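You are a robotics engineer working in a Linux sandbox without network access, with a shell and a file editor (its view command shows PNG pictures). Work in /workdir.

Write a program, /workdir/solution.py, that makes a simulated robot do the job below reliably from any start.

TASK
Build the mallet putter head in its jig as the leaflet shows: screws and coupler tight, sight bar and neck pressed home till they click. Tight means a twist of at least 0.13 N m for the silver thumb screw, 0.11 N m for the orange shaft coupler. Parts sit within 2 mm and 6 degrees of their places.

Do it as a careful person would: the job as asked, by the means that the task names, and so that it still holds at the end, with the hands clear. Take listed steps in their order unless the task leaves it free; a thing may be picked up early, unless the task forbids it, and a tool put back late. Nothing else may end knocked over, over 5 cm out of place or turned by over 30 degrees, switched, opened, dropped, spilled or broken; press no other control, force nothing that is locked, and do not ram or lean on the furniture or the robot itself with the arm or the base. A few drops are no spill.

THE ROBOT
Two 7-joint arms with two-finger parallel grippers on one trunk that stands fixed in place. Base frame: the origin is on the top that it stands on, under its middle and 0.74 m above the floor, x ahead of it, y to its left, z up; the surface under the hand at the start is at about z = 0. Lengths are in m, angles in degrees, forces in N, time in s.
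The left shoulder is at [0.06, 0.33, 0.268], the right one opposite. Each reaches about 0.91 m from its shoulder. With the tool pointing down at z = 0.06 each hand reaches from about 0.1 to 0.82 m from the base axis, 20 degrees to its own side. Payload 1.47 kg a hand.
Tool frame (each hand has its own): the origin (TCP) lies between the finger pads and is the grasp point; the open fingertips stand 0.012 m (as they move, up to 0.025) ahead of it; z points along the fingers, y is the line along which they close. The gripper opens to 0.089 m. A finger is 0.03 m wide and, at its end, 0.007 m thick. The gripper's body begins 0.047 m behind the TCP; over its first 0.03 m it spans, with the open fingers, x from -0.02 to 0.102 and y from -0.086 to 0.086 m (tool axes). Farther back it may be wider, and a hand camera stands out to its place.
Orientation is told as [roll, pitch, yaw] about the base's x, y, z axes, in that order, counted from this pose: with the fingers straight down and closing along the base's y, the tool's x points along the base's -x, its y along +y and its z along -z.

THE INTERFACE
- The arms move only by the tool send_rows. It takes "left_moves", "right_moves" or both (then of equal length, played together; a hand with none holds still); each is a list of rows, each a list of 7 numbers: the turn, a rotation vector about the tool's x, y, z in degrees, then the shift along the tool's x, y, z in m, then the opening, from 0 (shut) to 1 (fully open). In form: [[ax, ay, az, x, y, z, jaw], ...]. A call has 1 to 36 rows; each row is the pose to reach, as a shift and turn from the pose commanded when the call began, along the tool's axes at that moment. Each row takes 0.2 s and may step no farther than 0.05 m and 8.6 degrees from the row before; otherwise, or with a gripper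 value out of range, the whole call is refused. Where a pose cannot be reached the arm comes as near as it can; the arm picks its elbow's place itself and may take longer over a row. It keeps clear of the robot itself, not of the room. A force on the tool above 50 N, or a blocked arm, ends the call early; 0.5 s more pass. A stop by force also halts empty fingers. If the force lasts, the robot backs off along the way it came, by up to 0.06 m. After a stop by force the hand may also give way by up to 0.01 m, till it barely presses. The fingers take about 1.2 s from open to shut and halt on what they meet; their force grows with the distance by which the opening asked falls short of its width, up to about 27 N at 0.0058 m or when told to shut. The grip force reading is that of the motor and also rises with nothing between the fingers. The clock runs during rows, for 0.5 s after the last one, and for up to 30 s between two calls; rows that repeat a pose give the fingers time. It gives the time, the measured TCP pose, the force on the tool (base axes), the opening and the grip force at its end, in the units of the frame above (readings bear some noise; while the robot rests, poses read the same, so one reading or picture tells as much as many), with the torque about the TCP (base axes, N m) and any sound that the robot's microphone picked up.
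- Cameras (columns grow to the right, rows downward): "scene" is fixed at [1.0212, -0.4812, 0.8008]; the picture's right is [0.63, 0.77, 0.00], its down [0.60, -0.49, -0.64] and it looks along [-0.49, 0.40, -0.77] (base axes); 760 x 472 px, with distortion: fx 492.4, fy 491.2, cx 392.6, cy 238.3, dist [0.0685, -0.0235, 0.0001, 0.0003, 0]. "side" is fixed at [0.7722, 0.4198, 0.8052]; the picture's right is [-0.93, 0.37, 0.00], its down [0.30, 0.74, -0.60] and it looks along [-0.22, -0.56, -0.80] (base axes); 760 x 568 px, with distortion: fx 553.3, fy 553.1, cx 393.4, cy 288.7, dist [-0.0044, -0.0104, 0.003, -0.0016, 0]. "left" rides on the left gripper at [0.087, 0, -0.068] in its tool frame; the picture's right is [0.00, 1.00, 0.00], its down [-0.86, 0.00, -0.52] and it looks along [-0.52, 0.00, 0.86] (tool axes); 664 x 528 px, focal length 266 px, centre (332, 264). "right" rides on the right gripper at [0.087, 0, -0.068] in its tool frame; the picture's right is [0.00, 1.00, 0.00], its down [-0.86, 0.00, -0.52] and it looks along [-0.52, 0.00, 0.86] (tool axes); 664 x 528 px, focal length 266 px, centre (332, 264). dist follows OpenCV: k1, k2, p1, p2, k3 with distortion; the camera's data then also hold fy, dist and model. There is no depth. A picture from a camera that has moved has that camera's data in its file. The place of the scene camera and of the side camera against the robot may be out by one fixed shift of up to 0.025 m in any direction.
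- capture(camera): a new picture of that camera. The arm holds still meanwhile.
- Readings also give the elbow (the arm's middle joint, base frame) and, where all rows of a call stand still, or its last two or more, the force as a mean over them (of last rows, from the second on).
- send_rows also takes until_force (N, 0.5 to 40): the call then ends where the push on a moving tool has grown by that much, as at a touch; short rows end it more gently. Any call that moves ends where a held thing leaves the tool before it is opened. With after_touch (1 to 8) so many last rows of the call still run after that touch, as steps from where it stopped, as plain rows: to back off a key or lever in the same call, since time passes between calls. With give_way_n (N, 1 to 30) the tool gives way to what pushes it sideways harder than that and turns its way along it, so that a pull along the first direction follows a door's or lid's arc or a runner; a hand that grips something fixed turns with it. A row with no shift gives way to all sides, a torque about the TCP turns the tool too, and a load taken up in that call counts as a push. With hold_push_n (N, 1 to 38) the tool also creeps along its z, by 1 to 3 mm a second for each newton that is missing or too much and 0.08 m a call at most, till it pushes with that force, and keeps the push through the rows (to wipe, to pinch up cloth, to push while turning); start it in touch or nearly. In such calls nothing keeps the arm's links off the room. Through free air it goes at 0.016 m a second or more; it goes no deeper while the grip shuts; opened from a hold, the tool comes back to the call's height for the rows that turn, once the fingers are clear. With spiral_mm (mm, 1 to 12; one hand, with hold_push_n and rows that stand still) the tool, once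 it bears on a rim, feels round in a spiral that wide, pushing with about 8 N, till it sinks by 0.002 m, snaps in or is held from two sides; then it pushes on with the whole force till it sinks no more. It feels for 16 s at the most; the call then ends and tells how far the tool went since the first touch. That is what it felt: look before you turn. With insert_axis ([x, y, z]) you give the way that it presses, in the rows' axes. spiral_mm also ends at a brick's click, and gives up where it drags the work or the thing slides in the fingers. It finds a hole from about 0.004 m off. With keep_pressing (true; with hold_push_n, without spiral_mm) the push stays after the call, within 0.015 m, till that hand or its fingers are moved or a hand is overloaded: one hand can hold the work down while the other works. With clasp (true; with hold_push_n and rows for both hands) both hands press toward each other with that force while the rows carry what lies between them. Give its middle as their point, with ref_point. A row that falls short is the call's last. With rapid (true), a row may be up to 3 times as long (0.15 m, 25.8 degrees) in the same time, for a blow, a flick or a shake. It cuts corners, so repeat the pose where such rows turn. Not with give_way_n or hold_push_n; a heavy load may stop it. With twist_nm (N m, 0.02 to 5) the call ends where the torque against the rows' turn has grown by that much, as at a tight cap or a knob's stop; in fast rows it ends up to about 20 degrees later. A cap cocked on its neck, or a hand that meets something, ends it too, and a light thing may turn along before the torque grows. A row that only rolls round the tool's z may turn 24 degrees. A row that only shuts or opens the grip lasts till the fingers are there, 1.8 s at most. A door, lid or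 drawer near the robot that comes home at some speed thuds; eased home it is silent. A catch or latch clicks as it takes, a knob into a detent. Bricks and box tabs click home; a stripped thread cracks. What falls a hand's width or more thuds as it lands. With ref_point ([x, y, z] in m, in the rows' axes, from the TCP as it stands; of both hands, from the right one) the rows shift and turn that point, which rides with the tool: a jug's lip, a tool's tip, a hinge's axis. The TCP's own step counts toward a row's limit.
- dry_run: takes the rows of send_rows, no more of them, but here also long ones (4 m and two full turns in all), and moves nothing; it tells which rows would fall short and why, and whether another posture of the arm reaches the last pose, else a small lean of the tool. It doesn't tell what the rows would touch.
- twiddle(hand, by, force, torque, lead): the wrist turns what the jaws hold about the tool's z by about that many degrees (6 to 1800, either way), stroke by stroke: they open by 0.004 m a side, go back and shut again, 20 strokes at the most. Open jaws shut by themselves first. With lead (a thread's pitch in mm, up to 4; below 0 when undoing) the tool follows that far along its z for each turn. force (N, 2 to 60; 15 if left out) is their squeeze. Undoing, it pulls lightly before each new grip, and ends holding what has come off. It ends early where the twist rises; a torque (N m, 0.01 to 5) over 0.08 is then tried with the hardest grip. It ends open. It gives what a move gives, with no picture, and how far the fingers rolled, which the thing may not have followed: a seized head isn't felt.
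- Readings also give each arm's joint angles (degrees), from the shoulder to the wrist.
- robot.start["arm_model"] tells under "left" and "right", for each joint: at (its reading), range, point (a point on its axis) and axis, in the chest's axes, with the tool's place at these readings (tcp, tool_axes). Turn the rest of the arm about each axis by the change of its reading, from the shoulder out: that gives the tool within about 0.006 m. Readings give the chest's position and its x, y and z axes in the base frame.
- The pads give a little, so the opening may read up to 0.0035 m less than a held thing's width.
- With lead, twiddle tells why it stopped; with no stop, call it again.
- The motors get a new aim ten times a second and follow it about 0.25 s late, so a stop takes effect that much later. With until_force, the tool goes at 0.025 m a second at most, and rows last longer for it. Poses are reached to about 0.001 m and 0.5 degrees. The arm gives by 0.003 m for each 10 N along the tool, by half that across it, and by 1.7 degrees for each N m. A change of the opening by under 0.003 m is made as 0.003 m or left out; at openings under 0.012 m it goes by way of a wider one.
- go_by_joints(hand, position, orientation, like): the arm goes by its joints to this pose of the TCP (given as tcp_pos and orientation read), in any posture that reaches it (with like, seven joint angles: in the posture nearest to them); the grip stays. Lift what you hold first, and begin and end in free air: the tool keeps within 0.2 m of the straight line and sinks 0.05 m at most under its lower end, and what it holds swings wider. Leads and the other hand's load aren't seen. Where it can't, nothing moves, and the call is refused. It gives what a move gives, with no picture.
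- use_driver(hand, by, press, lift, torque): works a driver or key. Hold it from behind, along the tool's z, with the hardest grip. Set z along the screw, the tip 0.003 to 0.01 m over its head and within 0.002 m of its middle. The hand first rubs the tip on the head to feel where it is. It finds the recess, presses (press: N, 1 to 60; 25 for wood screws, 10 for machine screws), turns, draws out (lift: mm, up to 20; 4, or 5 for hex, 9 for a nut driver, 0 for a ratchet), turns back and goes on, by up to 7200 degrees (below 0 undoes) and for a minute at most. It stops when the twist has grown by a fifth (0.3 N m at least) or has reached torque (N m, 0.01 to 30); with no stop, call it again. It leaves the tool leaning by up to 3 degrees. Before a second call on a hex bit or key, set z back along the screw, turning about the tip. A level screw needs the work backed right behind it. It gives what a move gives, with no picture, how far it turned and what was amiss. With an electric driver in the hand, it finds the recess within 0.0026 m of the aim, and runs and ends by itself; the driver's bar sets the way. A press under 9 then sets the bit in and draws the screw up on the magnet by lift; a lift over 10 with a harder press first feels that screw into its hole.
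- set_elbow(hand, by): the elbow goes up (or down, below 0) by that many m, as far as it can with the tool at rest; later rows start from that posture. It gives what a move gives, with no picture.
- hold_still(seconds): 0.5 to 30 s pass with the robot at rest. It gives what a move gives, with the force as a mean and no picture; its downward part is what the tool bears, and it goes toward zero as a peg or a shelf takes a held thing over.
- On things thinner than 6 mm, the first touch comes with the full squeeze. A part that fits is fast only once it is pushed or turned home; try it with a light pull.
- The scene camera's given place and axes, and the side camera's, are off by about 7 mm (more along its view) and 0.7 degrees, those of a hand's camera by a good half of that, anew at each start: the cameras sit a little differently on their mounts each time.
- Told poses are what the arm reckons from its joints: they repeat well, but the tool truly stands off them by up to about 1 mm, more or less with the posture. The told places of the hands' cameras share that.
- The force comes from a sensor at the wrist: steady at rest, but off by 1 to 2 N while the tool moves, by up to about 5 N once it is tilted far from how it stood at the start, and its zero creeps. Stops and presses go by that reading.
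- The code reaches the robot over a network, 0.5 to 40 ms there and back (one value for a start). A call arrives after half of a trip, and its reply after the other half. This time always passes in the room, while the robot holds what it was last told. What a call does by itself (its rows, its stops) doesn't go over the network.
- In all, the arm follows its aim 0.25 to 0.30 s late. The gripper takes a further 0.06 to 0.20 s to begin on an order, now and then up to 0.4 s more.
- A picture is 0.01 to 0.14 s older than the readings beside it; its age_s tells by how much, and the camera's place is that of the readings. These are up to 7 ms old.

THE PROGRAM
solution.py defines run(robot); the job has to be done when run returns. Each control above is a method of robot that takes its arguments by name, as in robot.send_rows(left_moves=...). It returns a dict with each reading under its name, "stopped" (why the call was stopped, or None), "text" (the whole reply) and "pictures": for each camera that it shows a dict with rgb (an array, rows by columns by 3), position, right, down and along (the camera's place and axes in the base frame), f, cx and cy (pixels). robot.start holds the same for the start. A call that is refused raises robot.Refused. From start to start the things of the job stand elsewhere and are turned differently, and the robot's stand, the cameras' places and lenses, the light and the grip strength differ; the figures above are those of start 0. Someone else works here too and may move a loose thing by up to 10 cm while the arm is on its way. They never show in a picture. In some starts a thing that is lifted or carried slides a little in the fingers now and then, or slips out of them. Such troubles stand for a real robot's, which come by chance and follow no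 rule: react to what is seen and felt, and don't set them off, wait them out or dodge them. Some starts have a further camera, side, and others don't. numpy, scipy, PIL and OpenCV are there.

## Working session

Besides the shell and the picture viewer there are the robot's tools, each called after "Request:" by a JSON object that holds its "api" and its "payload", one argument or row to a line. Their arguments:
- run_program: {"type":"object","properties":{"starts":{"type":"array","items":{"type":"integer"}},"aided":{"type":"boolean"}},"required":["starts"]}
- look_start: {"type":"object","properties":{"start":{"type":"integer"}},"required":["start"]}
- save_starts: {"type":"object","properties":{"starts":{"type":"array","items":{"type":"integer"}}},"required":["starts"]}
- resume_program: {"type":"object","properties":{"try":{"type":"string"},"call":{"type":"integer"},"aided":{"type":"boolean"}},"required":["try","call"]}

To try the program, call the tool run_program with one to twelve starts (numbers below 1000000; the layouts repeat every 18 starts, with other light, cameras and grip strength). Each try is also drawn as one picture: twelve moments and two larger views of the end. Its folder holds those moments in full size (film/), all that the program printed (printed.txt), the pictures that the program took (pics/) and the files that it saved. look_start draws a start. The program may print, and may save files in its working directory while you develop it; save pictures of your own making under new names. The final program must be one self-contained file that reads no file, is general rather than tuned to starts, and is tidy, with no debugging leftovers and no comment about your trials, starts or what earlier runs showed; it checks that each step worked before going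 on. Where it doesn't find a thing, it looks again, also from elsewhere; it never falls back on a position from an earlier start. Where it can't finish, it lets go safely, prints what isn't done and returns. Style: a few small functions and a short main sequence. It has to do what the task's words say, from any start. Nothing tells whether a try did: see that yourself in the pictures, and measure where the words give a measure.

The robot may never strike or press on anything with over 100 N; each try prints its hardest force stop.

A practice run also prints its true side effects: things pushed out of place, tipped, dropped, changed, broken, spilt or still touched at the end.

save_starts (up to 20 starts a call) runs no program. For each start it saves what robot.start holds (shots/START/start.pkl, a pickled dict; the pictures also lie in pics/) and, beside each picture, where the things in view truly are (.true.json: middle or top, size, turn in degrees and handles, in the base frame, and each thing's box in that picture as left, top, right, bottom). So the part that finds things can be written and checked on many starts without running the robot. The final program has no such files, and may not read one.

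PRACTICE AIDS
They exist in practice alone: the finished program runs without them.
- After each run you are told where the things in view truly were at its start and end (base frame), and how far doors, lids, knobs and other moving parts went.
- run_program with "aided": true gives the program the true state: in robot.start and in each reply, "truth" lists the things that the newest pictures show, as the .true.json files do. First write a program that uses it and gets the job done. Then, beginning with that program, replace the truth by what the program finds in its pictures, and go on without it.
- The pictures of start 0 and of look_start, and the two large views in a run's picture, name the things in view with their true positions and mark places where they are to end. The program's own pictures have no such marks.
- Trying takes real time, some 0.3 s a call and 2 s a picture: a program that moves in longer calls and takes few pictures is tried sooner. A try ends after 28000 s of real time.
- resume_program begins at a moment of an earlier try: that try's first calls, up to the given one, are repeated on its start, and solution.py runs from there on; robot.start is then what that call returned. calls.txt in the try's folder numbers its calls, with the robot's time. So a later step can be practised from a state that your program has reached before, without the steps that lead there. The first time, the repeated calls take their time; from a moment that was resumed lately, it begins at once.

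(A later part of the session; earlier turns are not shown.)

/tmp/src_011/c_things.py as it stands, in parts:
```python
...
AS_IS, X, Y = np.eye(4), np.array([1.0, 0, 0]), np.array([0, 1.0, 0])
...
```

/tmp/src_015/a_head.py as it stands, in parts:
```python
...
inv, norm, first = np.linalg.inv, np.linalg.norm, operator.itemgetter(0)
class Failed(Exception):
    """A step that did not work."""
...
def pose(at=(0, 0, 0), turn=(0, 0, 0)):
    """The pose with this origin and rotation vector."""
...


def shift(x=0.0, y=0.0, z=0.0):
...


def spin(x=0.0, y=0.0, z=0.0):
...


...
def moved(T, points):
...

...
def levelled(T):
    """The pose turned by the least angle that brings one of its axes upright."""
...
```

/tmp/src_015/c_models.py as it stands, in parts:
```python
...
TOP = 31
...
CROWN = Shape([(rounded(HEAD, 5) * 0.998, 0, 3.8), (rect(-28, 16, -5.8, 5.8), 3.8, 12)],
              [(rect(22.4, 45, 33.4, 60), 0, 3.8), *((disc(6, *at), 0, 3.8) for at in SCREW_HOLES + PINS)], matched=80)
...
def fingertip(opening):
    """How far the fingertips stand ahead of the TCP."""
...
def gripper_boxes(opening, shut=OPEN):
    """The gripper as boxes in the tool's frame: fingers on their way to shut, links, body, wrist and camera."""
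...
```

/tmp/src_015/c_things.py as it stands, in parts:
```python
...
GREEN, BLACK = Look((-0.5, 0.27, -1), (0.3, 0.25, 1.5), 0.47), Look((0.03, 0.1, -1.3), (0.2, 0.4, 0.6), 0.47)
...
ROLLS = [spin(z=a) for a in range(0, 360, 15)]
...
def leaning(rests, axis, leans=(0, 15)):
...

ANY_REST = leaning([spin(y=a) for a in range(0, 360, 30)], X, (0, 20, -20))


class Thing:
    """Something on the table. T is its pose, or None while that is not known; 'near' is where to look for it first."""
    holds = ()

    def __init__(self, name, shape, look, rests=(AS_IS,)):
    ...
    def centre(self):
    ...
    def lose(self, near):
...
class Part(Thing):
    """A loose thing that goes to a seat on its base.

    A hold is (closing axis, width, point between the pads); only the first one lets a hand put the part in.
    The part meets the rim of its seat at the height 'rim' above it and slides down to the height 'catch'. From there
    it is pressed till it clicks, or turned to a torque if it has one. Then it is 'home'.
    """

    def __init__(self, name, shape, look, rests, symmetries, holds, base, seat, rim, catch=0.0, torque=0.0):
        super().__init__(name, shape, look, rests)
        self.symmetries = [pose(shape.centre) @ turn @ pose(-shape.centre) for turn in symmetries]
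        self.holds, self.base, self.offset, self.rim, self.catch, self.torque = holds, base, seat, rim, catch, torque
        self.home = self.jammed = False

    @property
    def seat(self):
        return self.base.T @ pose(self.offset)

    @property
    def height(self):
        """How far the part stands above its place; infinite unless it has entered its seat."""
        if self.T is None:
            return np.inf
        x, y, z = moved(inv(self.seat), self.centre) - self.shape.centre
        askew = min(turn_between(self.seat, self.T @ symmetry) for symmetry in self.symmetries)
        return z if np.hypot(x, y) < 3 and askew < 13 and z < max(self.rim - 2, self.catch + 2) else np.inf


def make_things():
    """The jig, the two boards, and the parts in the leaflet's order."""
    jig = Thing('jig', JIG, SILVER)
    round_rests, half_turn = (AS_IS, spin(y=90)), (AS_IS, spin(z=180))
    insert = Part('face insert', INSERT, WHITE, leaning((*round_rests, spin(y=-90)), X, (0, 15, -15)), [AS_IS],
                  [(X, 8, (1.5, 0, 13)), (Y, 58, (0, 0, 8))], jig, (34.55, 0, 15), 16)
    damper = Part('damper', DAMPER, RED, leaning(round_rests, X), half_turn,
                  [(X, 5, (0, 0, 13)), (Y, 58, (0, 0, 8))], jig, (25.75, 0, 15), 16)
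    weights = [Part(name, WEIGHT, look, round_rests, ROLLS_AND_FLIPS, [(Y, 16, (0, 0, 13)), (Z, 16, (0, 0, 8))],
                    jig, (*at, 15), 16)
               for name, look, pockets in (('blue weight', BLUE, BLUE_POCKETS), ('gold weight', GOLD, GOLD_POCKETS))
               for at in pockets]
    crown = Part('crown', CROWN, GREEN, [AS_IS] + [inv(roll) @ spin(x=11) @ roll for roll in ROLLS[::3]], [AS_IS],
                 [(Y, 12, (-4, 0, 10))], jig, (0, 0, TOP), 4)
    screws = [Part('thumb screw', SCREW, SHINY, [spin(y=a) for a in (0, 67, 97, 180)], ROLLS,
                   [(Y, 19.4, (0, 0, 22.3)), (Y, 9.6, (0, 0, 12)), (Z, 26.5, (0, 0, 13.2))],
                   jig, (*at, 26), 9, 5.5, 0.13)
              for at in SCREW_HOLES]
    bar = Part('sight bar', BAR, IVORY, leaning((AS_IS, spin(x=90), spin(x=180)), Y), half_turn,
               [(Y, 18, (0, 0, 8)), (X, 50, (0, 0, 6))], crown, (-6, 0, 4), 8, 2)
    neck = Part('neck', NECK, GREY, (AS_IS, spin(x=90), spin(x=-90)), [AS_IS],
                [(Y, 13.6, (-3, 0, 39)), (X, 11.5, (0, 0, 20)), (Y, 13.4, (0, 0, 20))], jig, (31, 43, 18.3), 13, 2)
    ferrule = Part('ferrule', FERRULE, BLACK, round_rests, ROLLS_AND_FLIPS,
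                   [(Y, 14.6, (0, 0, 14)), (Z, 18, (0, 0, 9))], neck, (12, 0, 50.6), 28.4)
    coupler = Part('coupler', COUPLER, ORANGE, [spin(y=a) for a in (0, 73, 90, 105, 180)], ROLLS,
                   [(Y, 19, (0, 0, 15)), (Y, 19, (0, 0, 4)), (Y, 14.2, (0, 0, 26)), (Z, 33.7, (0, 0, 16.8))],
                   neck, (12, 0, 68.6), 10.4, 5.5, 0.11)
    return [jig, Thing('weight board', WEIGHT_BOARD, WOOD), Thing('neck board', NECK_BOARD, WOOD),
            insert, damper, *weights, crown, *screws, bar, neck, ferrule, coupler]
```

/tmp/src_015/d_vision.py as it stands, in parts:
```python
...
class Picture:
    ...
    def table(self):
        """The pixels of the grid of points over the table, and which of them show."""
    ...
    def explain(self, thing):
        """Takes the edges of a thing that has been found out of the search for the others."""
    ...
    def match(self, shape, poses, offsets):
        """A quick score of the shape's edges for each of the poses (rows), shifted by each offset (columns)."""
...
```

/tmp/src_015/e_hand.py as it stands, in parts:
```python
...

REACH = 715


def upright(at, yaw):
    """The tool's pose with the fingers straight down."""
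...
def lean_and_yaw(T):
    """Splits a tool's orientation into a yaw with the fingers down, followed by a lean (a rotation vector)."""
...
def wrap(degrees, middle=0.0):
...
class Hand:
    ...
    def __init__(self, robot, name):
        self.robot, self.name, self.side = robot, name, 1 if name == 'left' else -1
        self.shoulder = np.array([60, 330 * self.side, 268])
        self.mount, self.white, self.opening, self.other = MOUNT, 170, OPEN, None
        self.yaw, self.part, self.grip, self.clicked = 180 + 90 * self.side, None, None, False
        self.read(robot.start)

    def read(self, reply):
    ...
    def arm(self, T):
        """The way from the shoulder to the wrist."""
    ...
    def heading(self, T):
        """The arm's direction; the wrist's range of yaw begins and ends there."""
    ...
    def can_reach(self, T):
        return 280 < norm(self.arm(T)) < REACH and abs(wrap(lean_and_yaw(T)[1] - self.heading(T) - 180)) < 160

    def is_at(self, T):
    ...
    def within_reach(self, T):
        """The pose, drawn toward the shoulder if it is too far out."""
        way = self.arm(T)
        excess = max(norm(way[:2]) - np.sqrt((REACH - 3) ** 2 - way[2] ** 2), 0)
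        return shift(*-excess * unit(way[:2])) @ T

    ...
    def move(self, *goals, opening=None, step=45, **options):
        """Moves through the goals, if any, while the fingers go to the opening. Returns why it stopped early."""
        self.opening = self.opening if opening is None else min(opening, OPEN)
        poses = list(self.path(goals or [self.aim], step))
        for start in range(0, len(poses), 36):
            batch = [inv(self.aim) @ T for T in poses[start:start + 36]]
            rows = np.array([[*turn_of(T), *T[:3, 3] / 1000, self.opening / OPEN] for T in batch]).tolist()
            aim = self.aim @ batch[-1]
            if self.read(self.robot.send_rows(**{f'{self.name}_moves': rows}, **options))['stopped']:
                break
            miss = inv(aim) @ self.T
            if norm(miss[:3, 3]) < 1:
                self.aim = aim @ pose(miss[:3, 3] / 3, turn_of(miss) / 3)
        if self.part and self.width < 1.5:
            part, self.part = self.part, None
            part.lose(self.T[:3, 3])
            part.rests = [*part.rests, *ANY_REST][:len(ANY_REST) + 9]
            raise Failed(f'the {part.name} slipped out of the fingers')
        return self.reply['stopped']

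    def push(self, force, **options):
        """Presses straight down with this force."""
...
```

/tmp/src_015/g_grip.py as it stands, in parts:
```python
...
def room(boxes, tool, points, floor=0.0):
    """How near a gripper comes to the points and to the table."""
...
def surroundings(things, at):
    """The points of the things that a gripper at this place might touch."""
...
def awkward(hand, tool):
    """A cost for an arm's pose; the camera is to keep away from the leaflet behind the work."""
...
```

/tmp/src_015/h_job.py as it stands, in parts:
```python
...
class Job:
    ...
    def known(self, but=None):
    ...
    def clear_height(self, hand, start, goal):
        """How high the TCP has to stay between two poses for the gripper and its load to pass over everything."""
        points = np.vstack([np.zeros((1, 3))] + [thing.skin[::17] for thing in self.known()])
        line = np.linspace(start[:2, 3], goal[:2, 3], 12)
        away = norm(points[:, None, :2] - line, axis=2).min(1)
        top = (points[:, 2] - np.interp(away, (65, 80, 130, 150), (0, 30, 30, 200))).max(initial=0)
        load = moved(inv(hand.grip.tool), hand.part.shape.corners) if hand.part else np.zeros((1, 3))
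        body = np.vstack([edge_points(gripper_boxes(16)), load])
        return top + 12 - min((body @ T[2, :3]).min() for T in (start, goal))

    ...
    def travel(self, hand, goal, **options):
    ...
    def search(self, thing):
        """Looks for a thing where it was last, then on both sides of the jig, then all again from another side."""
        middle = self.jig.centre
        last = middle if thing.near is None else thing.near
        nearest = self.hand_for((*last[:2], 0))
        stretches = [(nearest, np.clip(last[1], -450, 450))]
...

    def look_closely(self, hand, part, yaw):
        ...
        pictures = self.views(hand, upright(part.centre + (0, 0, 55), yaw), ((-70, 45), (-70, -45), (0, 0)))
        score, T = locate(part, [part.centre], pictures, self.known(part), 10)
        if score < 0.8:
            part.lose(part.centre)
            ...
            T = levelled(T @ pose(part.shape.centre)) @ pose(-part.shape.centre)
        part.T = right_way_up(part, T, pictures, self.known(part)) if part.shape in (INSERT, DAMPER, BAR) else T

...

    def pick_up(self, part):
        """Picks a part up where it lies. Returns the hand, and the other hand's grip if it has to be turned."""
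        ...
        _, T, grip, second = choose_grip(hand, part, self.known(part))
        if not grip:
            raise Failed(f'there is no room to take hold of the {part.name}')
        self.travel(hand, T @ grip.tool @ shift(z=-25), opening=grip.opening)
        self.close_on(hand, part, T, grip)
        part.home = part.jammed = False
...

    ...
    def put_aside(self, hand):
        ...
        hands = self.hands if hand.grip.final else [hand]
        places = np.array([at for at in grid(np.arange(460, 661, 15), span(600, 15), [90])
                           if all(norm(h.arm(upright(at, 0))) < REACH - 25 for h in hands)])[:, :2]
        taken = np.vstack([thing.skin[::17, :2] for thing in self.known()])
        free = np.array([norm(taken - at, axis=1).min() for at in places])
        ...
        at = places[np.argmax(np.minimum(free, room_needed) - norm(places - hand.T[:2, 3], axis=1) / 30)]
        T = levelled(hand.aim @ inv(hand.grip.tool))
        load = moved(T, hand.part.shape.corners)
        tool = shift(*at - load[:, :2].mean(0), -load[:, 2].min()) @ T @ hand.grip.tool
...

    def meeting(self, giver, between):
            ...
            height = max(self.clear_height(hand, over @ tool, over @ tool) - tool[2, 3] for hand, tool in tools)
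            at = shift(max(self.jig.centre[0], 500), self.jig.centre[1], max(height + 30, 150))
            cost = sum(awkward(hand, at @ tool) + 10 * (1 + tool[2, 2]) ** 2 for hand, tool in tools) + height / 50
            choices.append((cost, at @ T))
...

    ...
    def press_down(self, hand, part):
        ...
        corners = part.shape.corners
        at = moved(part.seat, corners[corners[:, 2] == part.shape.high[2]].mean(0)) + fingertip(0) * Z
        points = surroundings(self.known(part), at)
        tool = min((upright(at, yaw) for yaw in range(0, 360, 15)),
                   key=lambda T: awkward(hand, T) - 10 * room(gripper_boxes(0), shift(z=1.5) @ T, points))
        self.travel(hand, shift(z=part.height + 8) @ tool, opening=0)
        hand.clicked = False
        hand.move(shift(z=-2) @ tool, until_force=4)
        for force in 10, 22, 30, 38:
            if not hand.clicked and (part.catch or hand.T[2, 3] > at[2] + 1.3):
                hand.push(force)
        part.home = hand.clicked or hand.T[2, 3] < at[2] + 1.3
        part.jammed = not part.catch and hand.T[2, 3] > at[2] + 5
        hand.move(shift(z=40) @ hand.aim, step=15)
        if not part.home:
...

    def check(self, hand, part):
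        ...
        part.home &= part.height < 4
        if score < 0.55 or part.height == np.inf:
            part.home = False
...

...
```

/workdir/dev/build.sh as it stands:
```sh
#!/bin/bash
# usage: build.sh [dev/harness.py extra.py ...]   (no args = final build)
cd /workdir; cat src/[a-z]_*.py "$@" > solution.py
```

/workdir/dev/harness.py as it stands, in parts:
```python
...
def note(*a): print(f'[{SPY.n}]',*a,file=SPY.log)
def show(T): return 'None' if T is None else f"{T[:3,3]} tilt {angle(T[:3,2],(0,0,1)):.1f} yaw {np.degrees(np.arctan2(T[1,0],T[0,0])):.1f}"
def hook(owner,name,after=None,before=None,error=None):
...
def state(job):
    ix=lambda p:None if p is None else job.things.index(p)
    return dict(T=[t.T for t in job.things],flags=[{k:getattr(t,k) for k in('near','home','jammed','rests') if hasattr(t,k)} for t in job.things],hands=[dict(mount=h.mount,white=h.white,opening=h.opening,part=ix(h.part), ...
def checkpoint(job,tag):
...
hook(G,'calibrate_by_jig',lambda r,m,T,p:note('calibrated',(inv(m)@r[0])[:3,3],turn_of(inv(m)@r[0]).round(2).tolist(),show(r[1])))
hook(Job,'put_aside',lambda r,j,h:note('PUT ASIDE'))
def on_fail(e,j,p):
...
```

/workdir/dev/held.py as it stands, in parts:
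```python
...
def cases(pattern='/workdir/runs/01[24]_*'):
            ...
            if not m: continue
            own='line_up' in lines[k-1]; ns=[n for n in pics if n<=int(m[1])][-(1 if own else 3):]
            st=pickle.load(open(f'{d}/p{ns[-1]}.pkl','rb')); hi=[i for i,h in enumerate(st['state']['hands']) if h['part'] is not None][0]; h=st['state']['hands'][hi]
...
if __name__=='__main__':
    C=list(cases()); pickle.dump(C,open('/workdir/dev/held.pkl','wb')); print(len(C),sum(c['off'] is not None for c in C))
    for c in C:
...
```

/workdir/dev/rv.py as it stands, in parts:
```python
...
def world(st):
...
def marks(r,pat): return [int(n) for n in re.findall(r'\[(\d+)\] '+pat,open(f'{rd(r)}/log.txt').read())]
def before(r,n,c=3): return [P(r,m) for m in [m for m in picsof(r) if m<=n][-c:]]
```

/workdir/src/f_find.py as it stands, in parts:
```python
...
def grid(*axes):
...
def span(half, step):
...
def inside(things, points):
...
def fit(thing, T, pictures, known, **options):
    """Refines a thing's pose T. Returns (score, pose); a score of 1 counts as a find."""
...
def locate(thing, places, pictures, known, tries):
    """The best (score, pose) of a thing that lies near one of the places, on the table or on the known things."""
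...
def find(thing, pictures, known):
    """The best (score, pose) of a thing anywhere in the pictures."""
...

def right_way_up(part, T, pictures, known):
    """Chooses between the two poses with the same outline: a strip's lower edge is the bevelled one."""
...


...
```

```bash
cd /workdir; grep -h "\] check" runs/01[45]_*/log.txt | sed -E 's/^\[[0-9]+\] check //; s/ \[.*//' | python3 -c "
import sys,collections
d=collections.defaultdict(list)
for l in sys.stdin:
    *n,s=l.split(); d[' '.join(n)].append(float(s))
for k,v in d.items(): print(k,sorted(v)[:7],max(v))"; sed -i "s/own='line_up' in lines\[k-1\]/own=any('line_up' in x or 'measure_base' in x for x in lines[max(k-29,0):k] if x.startswith('['+m[1]+']'))/; s/01\[24\]_/01[5]_/; s#/workdir/dev/held.pkl#/workdir/dev/held15.pkl#" dev/held.py; python3 dev/held.py | cut -c1-150
```

```text
face insert [1.15, 1.16, 1.21, 1.28, 1.3, 1.31, 1.34] 1.58
damper [0.75, 0.78, 0.78, 0.8, 0.8, 0.83, 0.85] 1.3
blue weight [0.91, 0.96, 0.97, 0.97, 0.98, 0.98, 0.99] 1.24
gold weight [0.98, 0.99, 0.99, 1.01, 1.02, 1.04, 1.04] 1.25
crown [1.26, 1.33, 1.35, 1.49, 1.49, 1.53, 1.56] 1.75
ferrule [0.61, 0.63, 0.64, 0.69, 0.69, 0.69, 0.7] 0.85
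144 144
5_start19 own [-1.3 -0.3  0.4] 5 0 [164] blue weight 0.59 slid [-0.   0.4 -0.1] [-0.2  0.3  0. ]
5_start19 own [-0.2  0.6  0.1] 175 0 [239] gold weight 0.66 slid [-0.1 -0.1 -0.3] [ 0.  -0.2  0. ]
5_start19 own [-0.1  0.7  4.2] 4 0 [269] crown 0.43 slid [0.7 0.3 1.3] [-0.4 -0.4  0.6]
5_start19 own [-1.4 -0.3  0.4] 5 0 [328] thumb screw 0.51 slid [-0.2  0.1  0.2] [-0.1  0.9  0. ]
5_start19 own [-0.9 -0.3  0.9] 4 0 [389] thumb screw 0.50 slid [-0.9  0.1  1.4] [ 0.1 -4.3  0. ]
5_start19 own [-1.1  0.5  2. ] 1 0 [455] neck 0.42 slid [ 0.8 -0.1 -0.4] [-0.1 -1.5 -0.2]
5_start21 own [-1.1  0.1  1. ] 180 0 [150] blue weight 0.54 slid [ 0.  -0.   0.4] [-0.2 -2.8 -0. ]
5_start22 own [-0.6 -0.3  3.9] 2 0 [74] face insert 0.41 slid [-2.6 -0.2  5.9] [ 0.4 -1.3  0.4]
5_start22 own [ 0.2 -0.1 -0.9] 180 0 [197] gold weight 0.60 slid [ 0.3  0.1 -0.5] [ 0.1 -3.3  0. ]
5_start23 own [-0.   0.1 -0.8] 175 0 [166] blue weight 0.59 slid [-0.7 -0.  -0.3] [-0.1  0.4 -0. ]
5_start23 own [0.1 0.1 3.5] 1 0 [287] crown 0.40 slid [-0.2  0.3  4.6] [0.  1.8 0.1]
5_start23 own [-0.3  0.1 -0.2] 180 0 [508] ferrule 0.48 slid [-0.1  0.1 -0.5] [-0.1 -1.3 -0. ]
5_start24 own [ 0.1 -0.6  0.5] 174 0 [150] blue weight 0.63 slid [-0.2  0.1  0.3] [-0.1  0.8  0. ]
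5_start29 own [-0.6 -0.3  0.5] 180 0 [191] gold weight 0.61 slid [-0.3  0.1  0.6] [-0.1  3.4 -0. ]
5_start32 own [ 0.3  0.2 -1.6] 179 0 [149] blue weight 0.56 slid [-0.8 -0.1  0.5] [-0.1  3.   0. ]
5_start32 ho  [-1.4  0.6  1.5] 48 49 [412] thumb screw 0.43 slid [-1.6  0.5  0.8] [-0.  -2.6 -0.2]
5_start33 own [-1.3  0.6 -0.3] 175 0 [210] gold weight 0.65 slid [-0.2 -0.  -0.3] [ 0.2 -0.1  0. ]
5_start33 own [-0.8 -0.2  0.8] 4 0 [326] thumb screw 0.45 slid [0.  0.1 0.5] [-0.1  2.4  0. ]
5_start33 own [-0.5 -0.3 -0. ] 179 0 [516] ferrule 0.42 slid [-0.4 -0.   0.3] [-0.2 -1.9  0. ]
5_start33 ho  [-1.5 -1.4  1.6] 47 47 [560] coupler 0.43 slid [-1.2 -1.   1.3] [-0.  -1.3  0.1]
```

```bash
cd /workdir; python3 - <<'E'
def sub(f,a,b):
    s=open(f).read(); assert s.count(a)==1,(f,a,s.count(a)); open(f,'w').write(s.replace(a,b))
# reach
sub('src/e_hand.py','''REACH = 715

''','''# From the shoulder to the wrist. The left upper arm bulges toward the leaflet and must not come down as far.
REACH = {'left': 660, 'right': 715}

''')
sub('src/e_hand.py','''        self.shoulder = np.array([60, 330 * self.side, 268])
''','''        self.shoulder, self.reach = np.array([60, 330 * self.side, 268]), REACH[name]
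''')
sub('src/e_hand.py','''        return 280 < norm(self.arm(T)) < REACH and abs(wrap(lean_and_yaw(T)[1] - self.heading(T) - 180)) < 160
''','''        return 280 < norm(self.arm(T)) < self.reach and abs(wrap(lean_and_yaw(T)[1] - self.heading(T) - 180)) < 160
''')
sub('src/e_hand.py','(REACH - 3)','(self.reach - 3)')
sub('src/e_hand.py','''            part.rests = [*part.rests, *ANY_REST][:len(ANY_REST) + 9]
''','')
# rests
sub('src/c_things.py','''ANY_REST = leaning([spin(y=a) for a in range(0, 360, 30)], X, (0, 20, -20))


class Thing:
    """Something on the table. T is its pose, or None while that is not known; 'near' is where to look for it first."""
    holds = ()
''','''def tipped(by, step):
    return [pose(turn=by * spin(z=a)[:3, 0]) for a in range(0, 360, step)]


class Thing:
    """Something on the table. T is its pose, or None while that is not known; 'near' is where to look for it first."""
    holds = tumbles = ()
''')
sub('src/c_things.py','''    it is pressed till it clicks, or turned to a torque if it has one. Then it is 'home'.
    """
''','''    it is pressed till it clicks, or turned to a torque if it has one. Then it is 'home'.
    Once it has been lost, it may lie in one of its 'tumbles' as well as in one of its usual 'rests'.
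    """
    tumbles = leaning([spin(y=a) for a in range(0, 360, 30)], X, (0, 20, -20))
''')
sub('src/c_things.py','''    crown = Part('crown', CROWN, GREEN, [AS_IS] + [inv(roll) @ spin(x=11) @ roll for roll in ROLLS[::3]], [AS_IS],
                 [(Y, 12, (-4, 0, 10))], jig, (0, 0, TOP), 4)
''','''    crown = Part('crown', CROWN, GREEN, [AS_IS, *tipped(11, 45)], [AS_IS], [(Y, 12, (-4, 0, 10))], jig, (0, 0, TOP), 4)
    crown.tumbles = tipped(21, 30) + tipped(31, 24)
''')
sub('src/h_job.py','''        middle = self.jig.centre
        last =''','''        thing.rests, thing.tumbles = [*thing.rests, *thing.tumbles], ()
        middle = self.jig.centre
        last =''')
sub('src/h_job.py','''        score, T = locate(part, [part.centre], pictures, self.known(part), 10)
''','''        known = self.known(part)
        score, T = max(locate(part, [part.centre], pictures, known, 10), fit(part, part.T, pictures, known), key=first)
''')
sub('src/h_job.py','right_way_up(part, T, pictures, self.known(part))','right_way_up(part, T, pictures, known)')
# clearance of leaning grippers
sub('src/h_job.py','''        line = np.linspace(start[:2, 3], goal[:2, 3], 12)
        away = norm(points[:, None, :2] - line, axis=2).min(1)
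''','''        axis = np.outer((0, -100, -200, -300), Z)
        swept = np.linspace(moved(start, axis), moved(goal, axis), 12).reshape(-1, 3)
        away = norm(points[:, None, :2] - swept[:, :2], axis=2).min(1)
''')
sub('src/h_job.py','''            at = shift(max(self.jig.centre[0], 500), self.jig.centre[1], max(height + 30, 150))
''','''            height += 30 + 45 * abs((T @ between)[2, 1])
            at = shift(max(self.jig.centre[0], 500), self.jig.centre[1], max(height, 150))
''')
# put aside
sub('src/h_job.py','''        places = np.array([at for at in grid(np.arange(460, 661, 15), span(600, 15), [90])
                           if all(norm(h.arm(upright(at, 0))) < REACH - 25 for h in hands)])[:, :2]
''','''        places = np.array([at for at in grid(np.arange(460, 661, 15), span(600, 15), [70])
                           if all(norm(h.arm(upright(at, 0))) < h.reach - 12 for h in hands)])[:, :2]
''')
sub('src/h_job.py','''        T = levelled(hand.aim @ inv(hand.grip.tool))
''','''        T = levelled(upright(hand.aim[:3, 3], lean_and_yaw(hand.aim)[1]) @ inv(hand.grip.tool))
''')
# check
sub('src/h_job.py','if score < 0.55 or part.height == np.inf:','if score < (0.35 if part.home else 0.5) or part.height == np.inf:')
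# drag
sub('src/h_job.py','''        if not grip:
            raise Failed(f'there is no room to take hold of the {part.name}')
''','''        if not grip:
            self.drag_clear(hand, part)
            raise Failed(f'there was no room to take hold of the {part.name}')
''')
sub('src/h_job.py','''    def pick_up(self, part):''','''    def touch(self, hand, part, at, height):
        """Comes down with the shut fingers toward a point of a part, which may stand higher by this much."""
        points = surroundings(self.known(part), at)
        tool = min((upright(at + fingertip(0) * Z, yaw) for yaw in range(0, 360, 15)),
                   key=lambda T: awkward(hand, T) - 10 * room(gripper_boxes(0), shift(z=1.5) @ T, points))
        self.travel(hand, shift(z=height + 8) @ tool, opening=0)
        hand.clicked = False
        hand.move(shift(z=-2) @ tool, until_force=4)

    def drag_clear(self, hand, part):
        """Draws a part into the open under the shut fingers."""
        way, skin = way_out(hand, part, self.known(part)), part.skin
        self.touch(hand, part, max(skin[norm((skin - part.centre)[:, :2], axis=1) < 7], key=lambda p: p[2]), 5)
        hand.move(pose(way) @ hand.aim, step=4, hold_push_n=4)
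        hand.move(shift(z=40) @ hand.aim, step=15)
        part.lose(part.centre + way)

    def pick_up(self, part):''')
sub('src/h_job.py','''        at = moved(part.seat, corners[corners[:, 2] == part.shape.high[2]].mean(0)) + fingertip(0) * Z
        points = surroundings(self.known(part), at)
        tool = min((upright(at, yaw) for yaw in range(0, 360, 15)),
                   key=lambda T: awkward(hand, T) - 10 * room(gripper_boxes(0), shift(z=1.5) @ T, points))
        self.travel(hand, shift(z=part.height + 8) @ tool, opening=0)
        hand.clicked = False
        hand.move(shift(z=-2) @ tool, until_force=4)
        for force in 10, 22, 30, 38:
            if not hand.clicked and (part.catch or hand.T[2, 3] > at[2] + 1.3):
                hand.push(force)
        part.home = hand.clicked or hand.T[2, 3] < at[2] + 1.3
        part.jammed = not part.catch and hand.T[2, 3] > at[2] + 5
''','''        at = moved(part.seat, corners[corners[:, 2] == part.shape.high[2]].mean(0))
        limit = at[2] + fingertip(0) + 1.3
        self.touch(hand, part, at, part.height)
        for force in 10, 22, 30, 38:
            if not hand.clicked and (part.catch or hand.T[2, 3] > limit):
                hand.push(force)
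        part.home = hand.clicked or hand.T[2, 3] < limit
        part.jammed = not part.catch and hand.T[2, 3] > limit + 4
''')
open('src/g_grip.py','a').write('''

def way_out(hand, part, things):
    """The level shift that best takes a part into the open, and within reach, without running it into anything."""
    points, skin = np.vstack([thing.skin[::17] for thing in things]), part.skin[::5] + 1.5 * Z

    def cost(way):
        end = part.centre + way
        blocked = inside(things, skin + np.linspace(0.1, 1, 10)[:, None, None] * way).mean()
        crowded = (norm((points - end)[:, :2], axis=1) < part.shape.radius + 20).sum() / 1000
        stretch = max(norm(hand.arm(upright(end, 0))) + 50 - hand.reach, 0) + max(430 - end[0], 0)
        return 100 * blocked + crowded + stretch / 40

    return min((45 * spin(z=a)[:3, 0] for a in range(0, 360, 15)), key=cost)
''')
sub('dev/harness.py',"for k in('near','home','jammed','rests')","for k in('near','home','jammed','rests','tumbles')")
sub('dev/harness.py',"hook(Job,'put_aside',","hook(G,'way_out',lambda r,h,p,t:note('WAY OUT',r))\nhook(Job,'put_aside',")
E
cat > dev/cr1.py <<'E'
exec(open('/workdir/dev/rv.py').read())
import time
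r='015_start21'
for n in map(int,sys.argv[1:]):
    kind='find' if n in marks(r,'find crown') else 'close'
    pics=before(r,n,7 if kind=='find' else 3); th=world(pics[-1].state); c=th[9]; known=[t for t in th if t.T is not None and t is not c]
    c.rests=[AS_IS,*tipped(11,45),*c.tumbles]; t0=time.time()
    if kind=='find':
        c.T=None; c.near=np.array([579,59,77.])
        for p,k in itertools.product(pics,known): p.explain(k)
        s,T=find(c,pics,known)
    else: s,T=locate(c,[c.centre],pics,known,10); print('   from estimate',round(fit(c,c.T,pics,known)[0],2))
    print(n,kind,f'{s:.2f}',show(T),f'{time.time()-t0:.0f}s',flush=True)
E
timeout 570 dev/par.sh dev/cr1.py "277 327 343 393 415" "291 446 477 357 409"
```

```text
277 find 1.25 [591.01  43.39  21.53] tilt 25.4 yaw -30.1 14s
   from estimate 1.34
327 close 1.33 [590.75  42.96  20.98] tilt 25.2 yaw -29.9 2s
343 find 1.25 [591.04  43.34  21.85] tilt 25.3 yaw -30.0 15s
   from estimate 1.38
393 close 1.38 [590.8   42.9   21.08] tilt 25.2 yaw -29.9 2s
   from estimate 1.31
415 close 1.31 [590.75  43.04  21.07] tilt 25.2 yaw -29.9 2s
291 find 1.37 [591.14  43.13  21.38] tilt 25.2 yaw -29.9 14s
   from estimate 1.32
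446 close 1.32 [590.84  42.95  21.06] tilt 25.2 yaw -30.0 2s
   from estimate 1.46
477 close 1.46 [590.86  42.99  21.18] tilt 25.0 yaw -29.9 2s
357 find 1.36 [590.88  42.83  21.36] tilt 25.4 yaw -30.1 14s
409 find 1.25 [591.04  43.12  21.28] tilt 25.3 yaw -30.1 15s
```

```bash
cd /workdir; python3 - <<'E'
import re,glob,pickle,numpy as np
np.set_printoptions(precision=0,suppress=True)
for d in sorted(glob.glob('runs/01[245]_*')):
    L=open(d+'/log.txt').read().split('\n'); jig=None
    for k,l in enumerate(L):
        m=re.match(r'\[\d+\] calibrated.*\] \[(.*?)\] tilt',l)
        if m: jig=np.array(m[1].split(),float)
        m=re.match(r"\[(\d+)\] FAILED Failed\('the (.*) slipped",l)
        if m:
            calls=[x for x in L[:k] if re.match(r'\s+\d+ t=',x)]; p=np.array(re.search(r'p=\[(.*?)\]',calls[-1])[1].split(),float)
            t=float(re.search(r't=(\S+)',calls[-1])[1]); tp=[float(re.search(r' t (\S+)',x)[1]) for x in L[:k] if 'CHECKPOINT picked' in x][-1:]
            nxt=[x for x in L[k:] if '] find' in x][:1]
            print(d[5:],m[2],'at',p-jig,'dt',round(t-tp[0],1) if tp else None,nxt and nxt[0].split('find')[1][:70])
E
```

```text
Traceback (most recent call last):
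  File "<stdin>", line 13, in <module>
TypeError: unsupported operand type(s) for -: 'float' and 'NoneType'
```

```bash
cd /workdir; python3 - <<'E'
import re,glob,pickle,numpy as np
np.set_printoptions(precision=0,suppress=True)
for d in sorted(glob.glob('runs/01[45]_*')):
    L=open(d+'/log.txt').read().split('\n'); jig=None
    for k,l in enumerate(L):
        m=re.search(r'\] calibrated.*\[([^\[]*?)\] tilt',l)
        if m: jig=np.array(m[1].split(),float)
        m=re.match(r"\[(\d+)\] FAILED Failed\('the (.*) slipped",l)
        if m:
            calls=[x for x in L[:k] if re.match(r'\s+\d+ t=',x)]; p=np.array(re.search(r'p=\[(.*?)\]',calls[-1])[1].split(),float)
            t=float(re.search(r't=(\S+)',calls[-1])[1]); tp=[float(re.search(r' t (\S+)',x)[1]) for x in L[:k] if 'CHECKPOINT picked' in x][-1:]
            nxt=[x for x in L[k:] if '] find' in x][:1]
            print(d[5:],m[2],'at',p-jig,'dt',round(t-tp[0],1) if tp else None,nxt and re.sub(' +',' ',nxt[0].split('find')[1])[:64],'jig',jig[:2])
E
```

```text
014_start12 thumb screw at [-10. 272. 152.] dt 2.8  thumb screw 1.22 [443.3 347.2 26.5] tilt 178.9 yaw 158.8 jig [530.  40.]
014_start25 damper at [ 123. -393.   59.] dt 39.0  damper 1.76 [ 649.3 -253.3 6. ] tilt 11.9 yaw 68.7 jig [530. 140.]
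014_start25 neck at [-26. 223.  90.] dt 26.9  neck 1.12 [511.1 363.7 12.3] tilt 4.3 yaw 3.9 jig [530. 140.]
014_start26 thumb screw at [-43. 347. 147.] dt 1.7  thumb screw 1.44 [410.7 480.8 1.9] tilt 64.5 yaw -174.1 jig [530.  40.]
014_start26 thumb screw at [-58. 450.  52.] dt 17.3  thumb screw 1.62 [501.6 476.6 1.6] tilt 64.9 yaw 133.5 jig [530.  40.]
014_start26 sight bar at [ 97. 145.  58.] dt 235.4  sight bar 1.42 [613.3 179.6 9.4] tilt 0.4 yaw -147.2 jig [530.  40.]
014_start26 neck at [ 23.  44. 123.] dt 4.6  neck 1.38 [534.7 139.7 7.4] tilt 82.0 yaw -57.5 jig [530.  40.]
014_start26 neck at [-53. 279.  87.] dt 2.1  neck 1.37 [463.1 251.1 8.6] tilt 61.0 yaw -23.9 jig [530.  40.]
014_start31 thumb screw at [ -3. 381.  52.] dt 18.6  thumb screw 1.45 [557.1 426.6 1. ] tilt 64.6 yaw -55.6 jig [530.  90.]
014_start31 thumb screw at [ 24. 364. 147.] dt 1.6  thumb screw 1.52 [590. 420.5 1.1] tilt 64.2 yaw 124.2 jig [530.  90.]
014_start31 coupler at [-29. 185.  59.] dt 44.0  coupler 1.67 [521.2 268.6 17.7] tilt 89.3 yaw -73.2 jig [530.  90.]
014_start35 coupler at [ 42. 178. 167.] dt 2.3  coupler 1.75 [537. 309.6 18.2] tilt 89.3 yaw 172.5 jig [480.  40.]
015_start19 crown at [-3. -1. 68.] dt 9.1  crown 1.44 [529.6 90.8 31. ] tilt 0.6 yaw 0.9 jig [530.  91.]
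015_start19 coupler at [ 22. 168. 154.] dt 1.6  coupler 1.62 [553.4 290.4 17.8] tilt 89.2 yaw 52.1 jig [530.  91.]
015_start21 crown at [49. 19. 78.] dt 6.0  crown 0.48 [584.3 45.8 23.1] tilt 15.1 yaw -27.9 jig [530.  40.]
015_start24 thumb screw at [-12.  75. 152.] dt 5.8  thumb screw 1.35 [423. 171.7 2. ] tilt 64.9 yaw -154.7 jig [530.  90.]
015_start27 damper at [24. -0. 79.] dt 5.4  damper 1.48 [525.8 -61.5 14.5] tilt 86.3 yaw 11.3 jig [481. -60.]
015_start29 crown at [ 57. -41.  78.] dt 11.0  crown 1.60 [602.1 -4.3 16.8] tilt 24.8 yaw -8.5 jig [530.  40.]
```

```bash
cd /workdir; ls; ls dev src; wc -l src/*.py; cat dev/build.sh; cat dev/harness.py
```

```text
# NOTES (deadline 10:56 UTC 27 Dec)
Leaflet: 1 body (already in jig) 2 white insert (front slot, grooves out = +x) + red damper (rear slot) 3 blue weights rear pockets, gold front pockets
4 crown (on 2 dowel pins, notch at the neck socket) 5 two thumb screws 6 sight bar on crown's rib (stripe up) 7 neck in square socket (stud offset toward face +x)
8 ferrule over stud 9 coupler (KNURL DOWN, thin sleeve with bore up).
dev
pics
runs
shots
solution.py
src
start0
v
dev:
ba0.py
ba1.py
bar1.py
base0.py
base1.py
build.sh
c1.py
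cr1.py
d1.py
d2.py
f1.py
f2.py
found10.pkl
found11.pkl
found12.pkl
found14.pkl
found16.pkl
found17.pkl
found3.pkl
found4.pkl
found5.pkl
found7.pkl
found9.pkl
g1.py
g2.py
g3.py
g4.py
g5.py
gt.pkl
harness.py
held.pkl
held.py
held1.py
held15.pkl
held2.py
leaf.py
lg.sh
m_survey.py
m_t1.py
m_t2.py
m_t3.py
m_torque.py
mont.py
mounts.pkl
p1.py
p2.py
par.sh
replay.py
rv.py
setup_011_start0.pkl
setup_011_start12.pkl
setup_011_start17.pkl
setup_011_start2.pkl
setup_011_start3.pkl
setup_011_start5.pkl
setup_012_start0.pkl
setup_012_start12.pkl
setup_012_start17.pkl
setup_012_start3.pkl
setup_012_start4.pkl
setup_012_start9.pkl
setup_014_start22.pkl
setup_014_start25.pkl
setup_014_start26.pkl
setup_014_start28.pkl
setup_014_start32.pkl
setup_014_start34.pkl
setup_014_start35.pkl
t.py
tk.py
upper.py

src:
a_head.py
b_shape.py
c_models.py
c_things.py
d_vision.py
e_hand.py
f_find.py
g_grip.py
h_job.py
z_run.py
   82 src/a_head.py
  126 src/b_shape.py
   65 src/c_models.py
  109 src/c_things.py
  178 src/d_vision.py
  133 src/e_hand.py
  198 src/f_find.py
  129 src/g_grip.py
  434 src/h_job.py
   11 src/z_run.py
 1465 total
#!/bin/bash
# usage: build.sh [dev/harness.py extra.py ...]   (no args = final build)
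cd /workdir; cat src/[a-z]_*.py "$@" > solution.py


# ---- dev harness
import pickle,time,os,traceback,sys
np.set_printoptions(precision=1,suppress=True,linewidth=200)
RESUME=None; LIMIT=3900; MAXFAIL=9; FAILS=[]
class Spy:
    def __init__(s,robot,n=0): s.r,s.start,s.n,s.log,s.t,s.Refused=robot,robot.start,n,open('log.txt','w',buffering=1),0,robot.Refused
    def __getattr__(s,name):
        def call(**k):
            if time.time()-T0>LIMIT or len(FAILS)>MAXFAIL: note('END by limit'); raise SystemExit('dev limit')
            try: r=getattr(s.r,name)(**k)
            except s.Refused as e:
                s.n+=1; print(f'  {s.n} REFUSED {name} {e}',file=s.log); raise
            s.n+=1; s.t=r.get('t',s.t); s.last=r
            if name!='capture':
                h=k.get('hand') or ('left' if 'left_moves' in k else 'right')
                opts={a:b for a,b in k.items() if not a.endswith('_moves') and a not in('hand','position','orientation','like','insert_axis')}
                extra=[l for l in r['text'].split('\n') if not l.startswith(('t:','left_','right_','chest','stops so far','left joints','right joints'))]
                print(f"  {s.n} t={s.t} {name} {h[0]} {opts or ''} p={np.array(r[h+'_tcp_pos'])*1e3} o={np.array(r[h+'_orientation'])} F={np.array(r[h+'_contact_force'])} M={r[h+'_torque']} w={r[h+'_grip_width']*1e3:.1f}/{r[h+'_grasp_force']} j={np.int32(r[h+'_joint angles'])}",*extra,r['stopped'] and name=='twiddle' and 'STOPPED='+r['stopped'] or '',file=s.log)
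            return r
        return call
SPY=None; META={}
def note(*a): print(f'[{SPY.n}]',*a,file=SPY.log)
def show(T): return 'None' if T is None else f"{T[:3,3]} tilt {angle(T[:3,2],(0,0,1)):.1f} yaw {np.degrees(np.arctan2(T[1,0],T[0,0])):.1f}"
def hook(owner,name,after=None,before=None,error=None):
    f=owner[name] if isinstance(owner,dict) else getattr(owner,name)
    def g(*a,**k):
        if before: before(*a,**k)
        try: r=f(*a,**k)
        except Exception as e:
            if error: error(e,*a,**k)
            raise
        if after: after(r,*a,**k)
        return r
    owner.__setitem__(name,g) if isinstance(owner,dict) else setattr(owner,name,g)
def caller(): 
    f=sys._getframe(3)
    while f.f_code.co_name.startswith('<') or f.f_code.co_name=='g': f=f.f_back
    return f.f_code.co_name
def on_look(p,h):
    p.n=SPY.n; raw=SPY.last['pictures'][h.name]
    cv2.imwrite(f'p{SPY.n}.png',raw['rgb'][:,:,::-1])
    META[SPY.n]=dict(hand=h.name,tool=p.tool,mount=p.mount,grippers=p.grippers,white=p.white,f=raw['f'],cx=raw['cx'],cy=raw['cy'],state=state(JOB),truth=SPY.last.get('truth'))
    pickle.dump(META[SPY.n],open(f'p{SPY.n}.pkl','wb'))
def state(job):
    ix=lambda p:None if p is None else job.things.index(p)
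    return dict(T=[t.T for t in job.things],flags=[{k:getattr(t,k) for k in('near','home','jammed','rests','tumbles') if hasattr(t,k)} for t in job.things],hands=[dict(mount=h.mount,white=h.white,opening=h.opening,part=ix(h.part),grip=h.grip and tuple(h.grip),aim=h.aim) for h in job.hands])
def checkpoint(job,tag):
    pickle.dump(state(job),open(f'ck{SPY.n}.pkl','wb')); note('CHECKPOINT',tag,f't {SPY.t} real {time.time()-T0:.0f} cpu {time.process_time():.0f}')
def restore(job,f):
    s=pickle.load(open(f,'rb'))
    for t,T,fl in zip(job.things,s['T'],s['flags']): t.T=T; t.__dict__.update(fl)
    for h,d in zip(job.hands,s['hands']):
        h.__dict__.update(d); h.part=None if d['part'] is None else job.things[d['part']]; h.grip=d['grip'] and Grip(*d['grip'])
def gdesc(g): return g and f"w{g.width:g}+{g.opening-g.width:g} tilt{angle(g.tool[:3,2],(0,0,-1)):.0f} at{g.tool[:3,3]} final={g.final}"
G=globals()
hook(Hand,'look',on_look)
hook(G,'find',lambda r,t,*a:note('find',t.name,f'{r[0]:.2f}',show(r[1])))
hook(G,'choose_grip',lambda r,h,p,t:note('grip',p.name,h.name,f'{r[0]:.1f}',gdesc(r[2]),'->',r[3] and gdesc(r[3][1])))
def on_refine(r,shape,T,*a,**k):
    c=caller()
    if c not in('fit','calibrate_by_fingers','in_fingers'): note('refine in',c,f'share {share(r[1]):.2f} n={len(r[1])} moved',moved(r[0],shape.centre)-moved(T,shape.centre),turn_of(r[0]@inv(T)),show(r[0]))
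hook(G,'refine',on_refine)
def on_locate(r,t,*a):
    if caller()!='find': note('locate',t.name,f'{r[0]:.2f}',show(r[1]),'moved',r[1] is not None and t.T is not None and moved(r[1],t.shape.centre)-t.centre)
hook(G,'locate',on_locate)
def on_fit(r,t,T,*a,**k):
    if caller()=='check': FITS.append(r)
FITS=[]
hook(G,'fit',on_fit)
def on_check(r,j,h,p):
    if FITS:
        s,T=max(FITS,key=first); note('check',p.name,f'{s:.2f}',(inv(p.seat)@T)[:3,3],turn_of(inv(p.seat)@T),'home',p.home); FITS.clear()
hook(Job,'check',on_check,error=on_check)
hook(G,'right_way_up',lambda r,*a:note('way up',show(r)))
hook(G,'in_fingers',lambda r,p,T,v:note('in_fingers',p.name,f'{r[0]:.2f} slid',moved(r[1],p.shape.centre)-moved(T,p.shape.centre),turn_of(r[1]@inv(T))))
hook(Hand,'wrench',lambda r,h,t:note(f'wrench {t:.3f}',r))
hook(Job,'line_up',lambda r,j,h:note('tool',r[0][:3,3],'short',r[1]))
hook(Job,'press_down',lambda r,j,h,p:note('pressed',p.name,'top at',(p.seat[2,3]+p.shape.high[2]+fingertip(0)).round(1)))
hook(Job,'assemble',lambda r,j,p:checkpoint(j,'placed '+p.name))
hook(Job,'set_up',lambda r,j:checkpoint(j,'setup'))
hook(Job,'pick_up',lambda r,j,p:checkpoint(j,'picked '+p.name))
hook(Job,'fetch',lambda r,j,p:checkpoint(j,'fetched '+p.name))
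hook(G,'calibrate_by_jig',lambda r,m,T,p:note('calibrated',(inv(m)@r[0])[:3,3],turn_of(inv(m)@r[0]).round(2).tolist(),show(r[1])))
hook(G,'way_out',lambda r,h,p,t:note('WAY OUT',r))
hook(Job,'put_aside',lambda r,j,h:note('PUT ASIDE'))
def on_fail(e,j,p):
    FAILS.append(e); note('FAILED',repr(e)); print(f'[{SPY.n}] t={SPY.t}',str(e)[:90])
    if not isinstance(e,j.troubles): traceback.print_exc(file=SPY.log)
hook(Job,'step',error=on_fail); hook(Job,'recover',lambda r,j,*a,**k:checkpoint(j,'recovered'),error=lambda e,j,p,**k:on_fail(e,j,p))
def on_job(r,job,robot):
    global JOB
    JOB=job
    if RESUME:
        restore(job,f'/workdir/runs/{RESUME[0]}/ck{RESUME[1]}.pkl'); job.set_up=lambda:None
        f=job.assemble; job.assemble=lambda p:None if p.home else f(p)
hook(Job,'__init__',on_job)
real_run=run
def run(robot):
    global SPY,T0
    T0=time.time(); SPY=Spy(robot,RESUME[1] if RESUME else 0)
    try: real_run(SPY)
    except SystemExit as e: print(e)
    import resource; note('END',[p.name for p in JOB.parts if not p.home],f'real {time.time()-T0:.0f} rss',resource.getrusage(0).ru_maxrss//1024)
```

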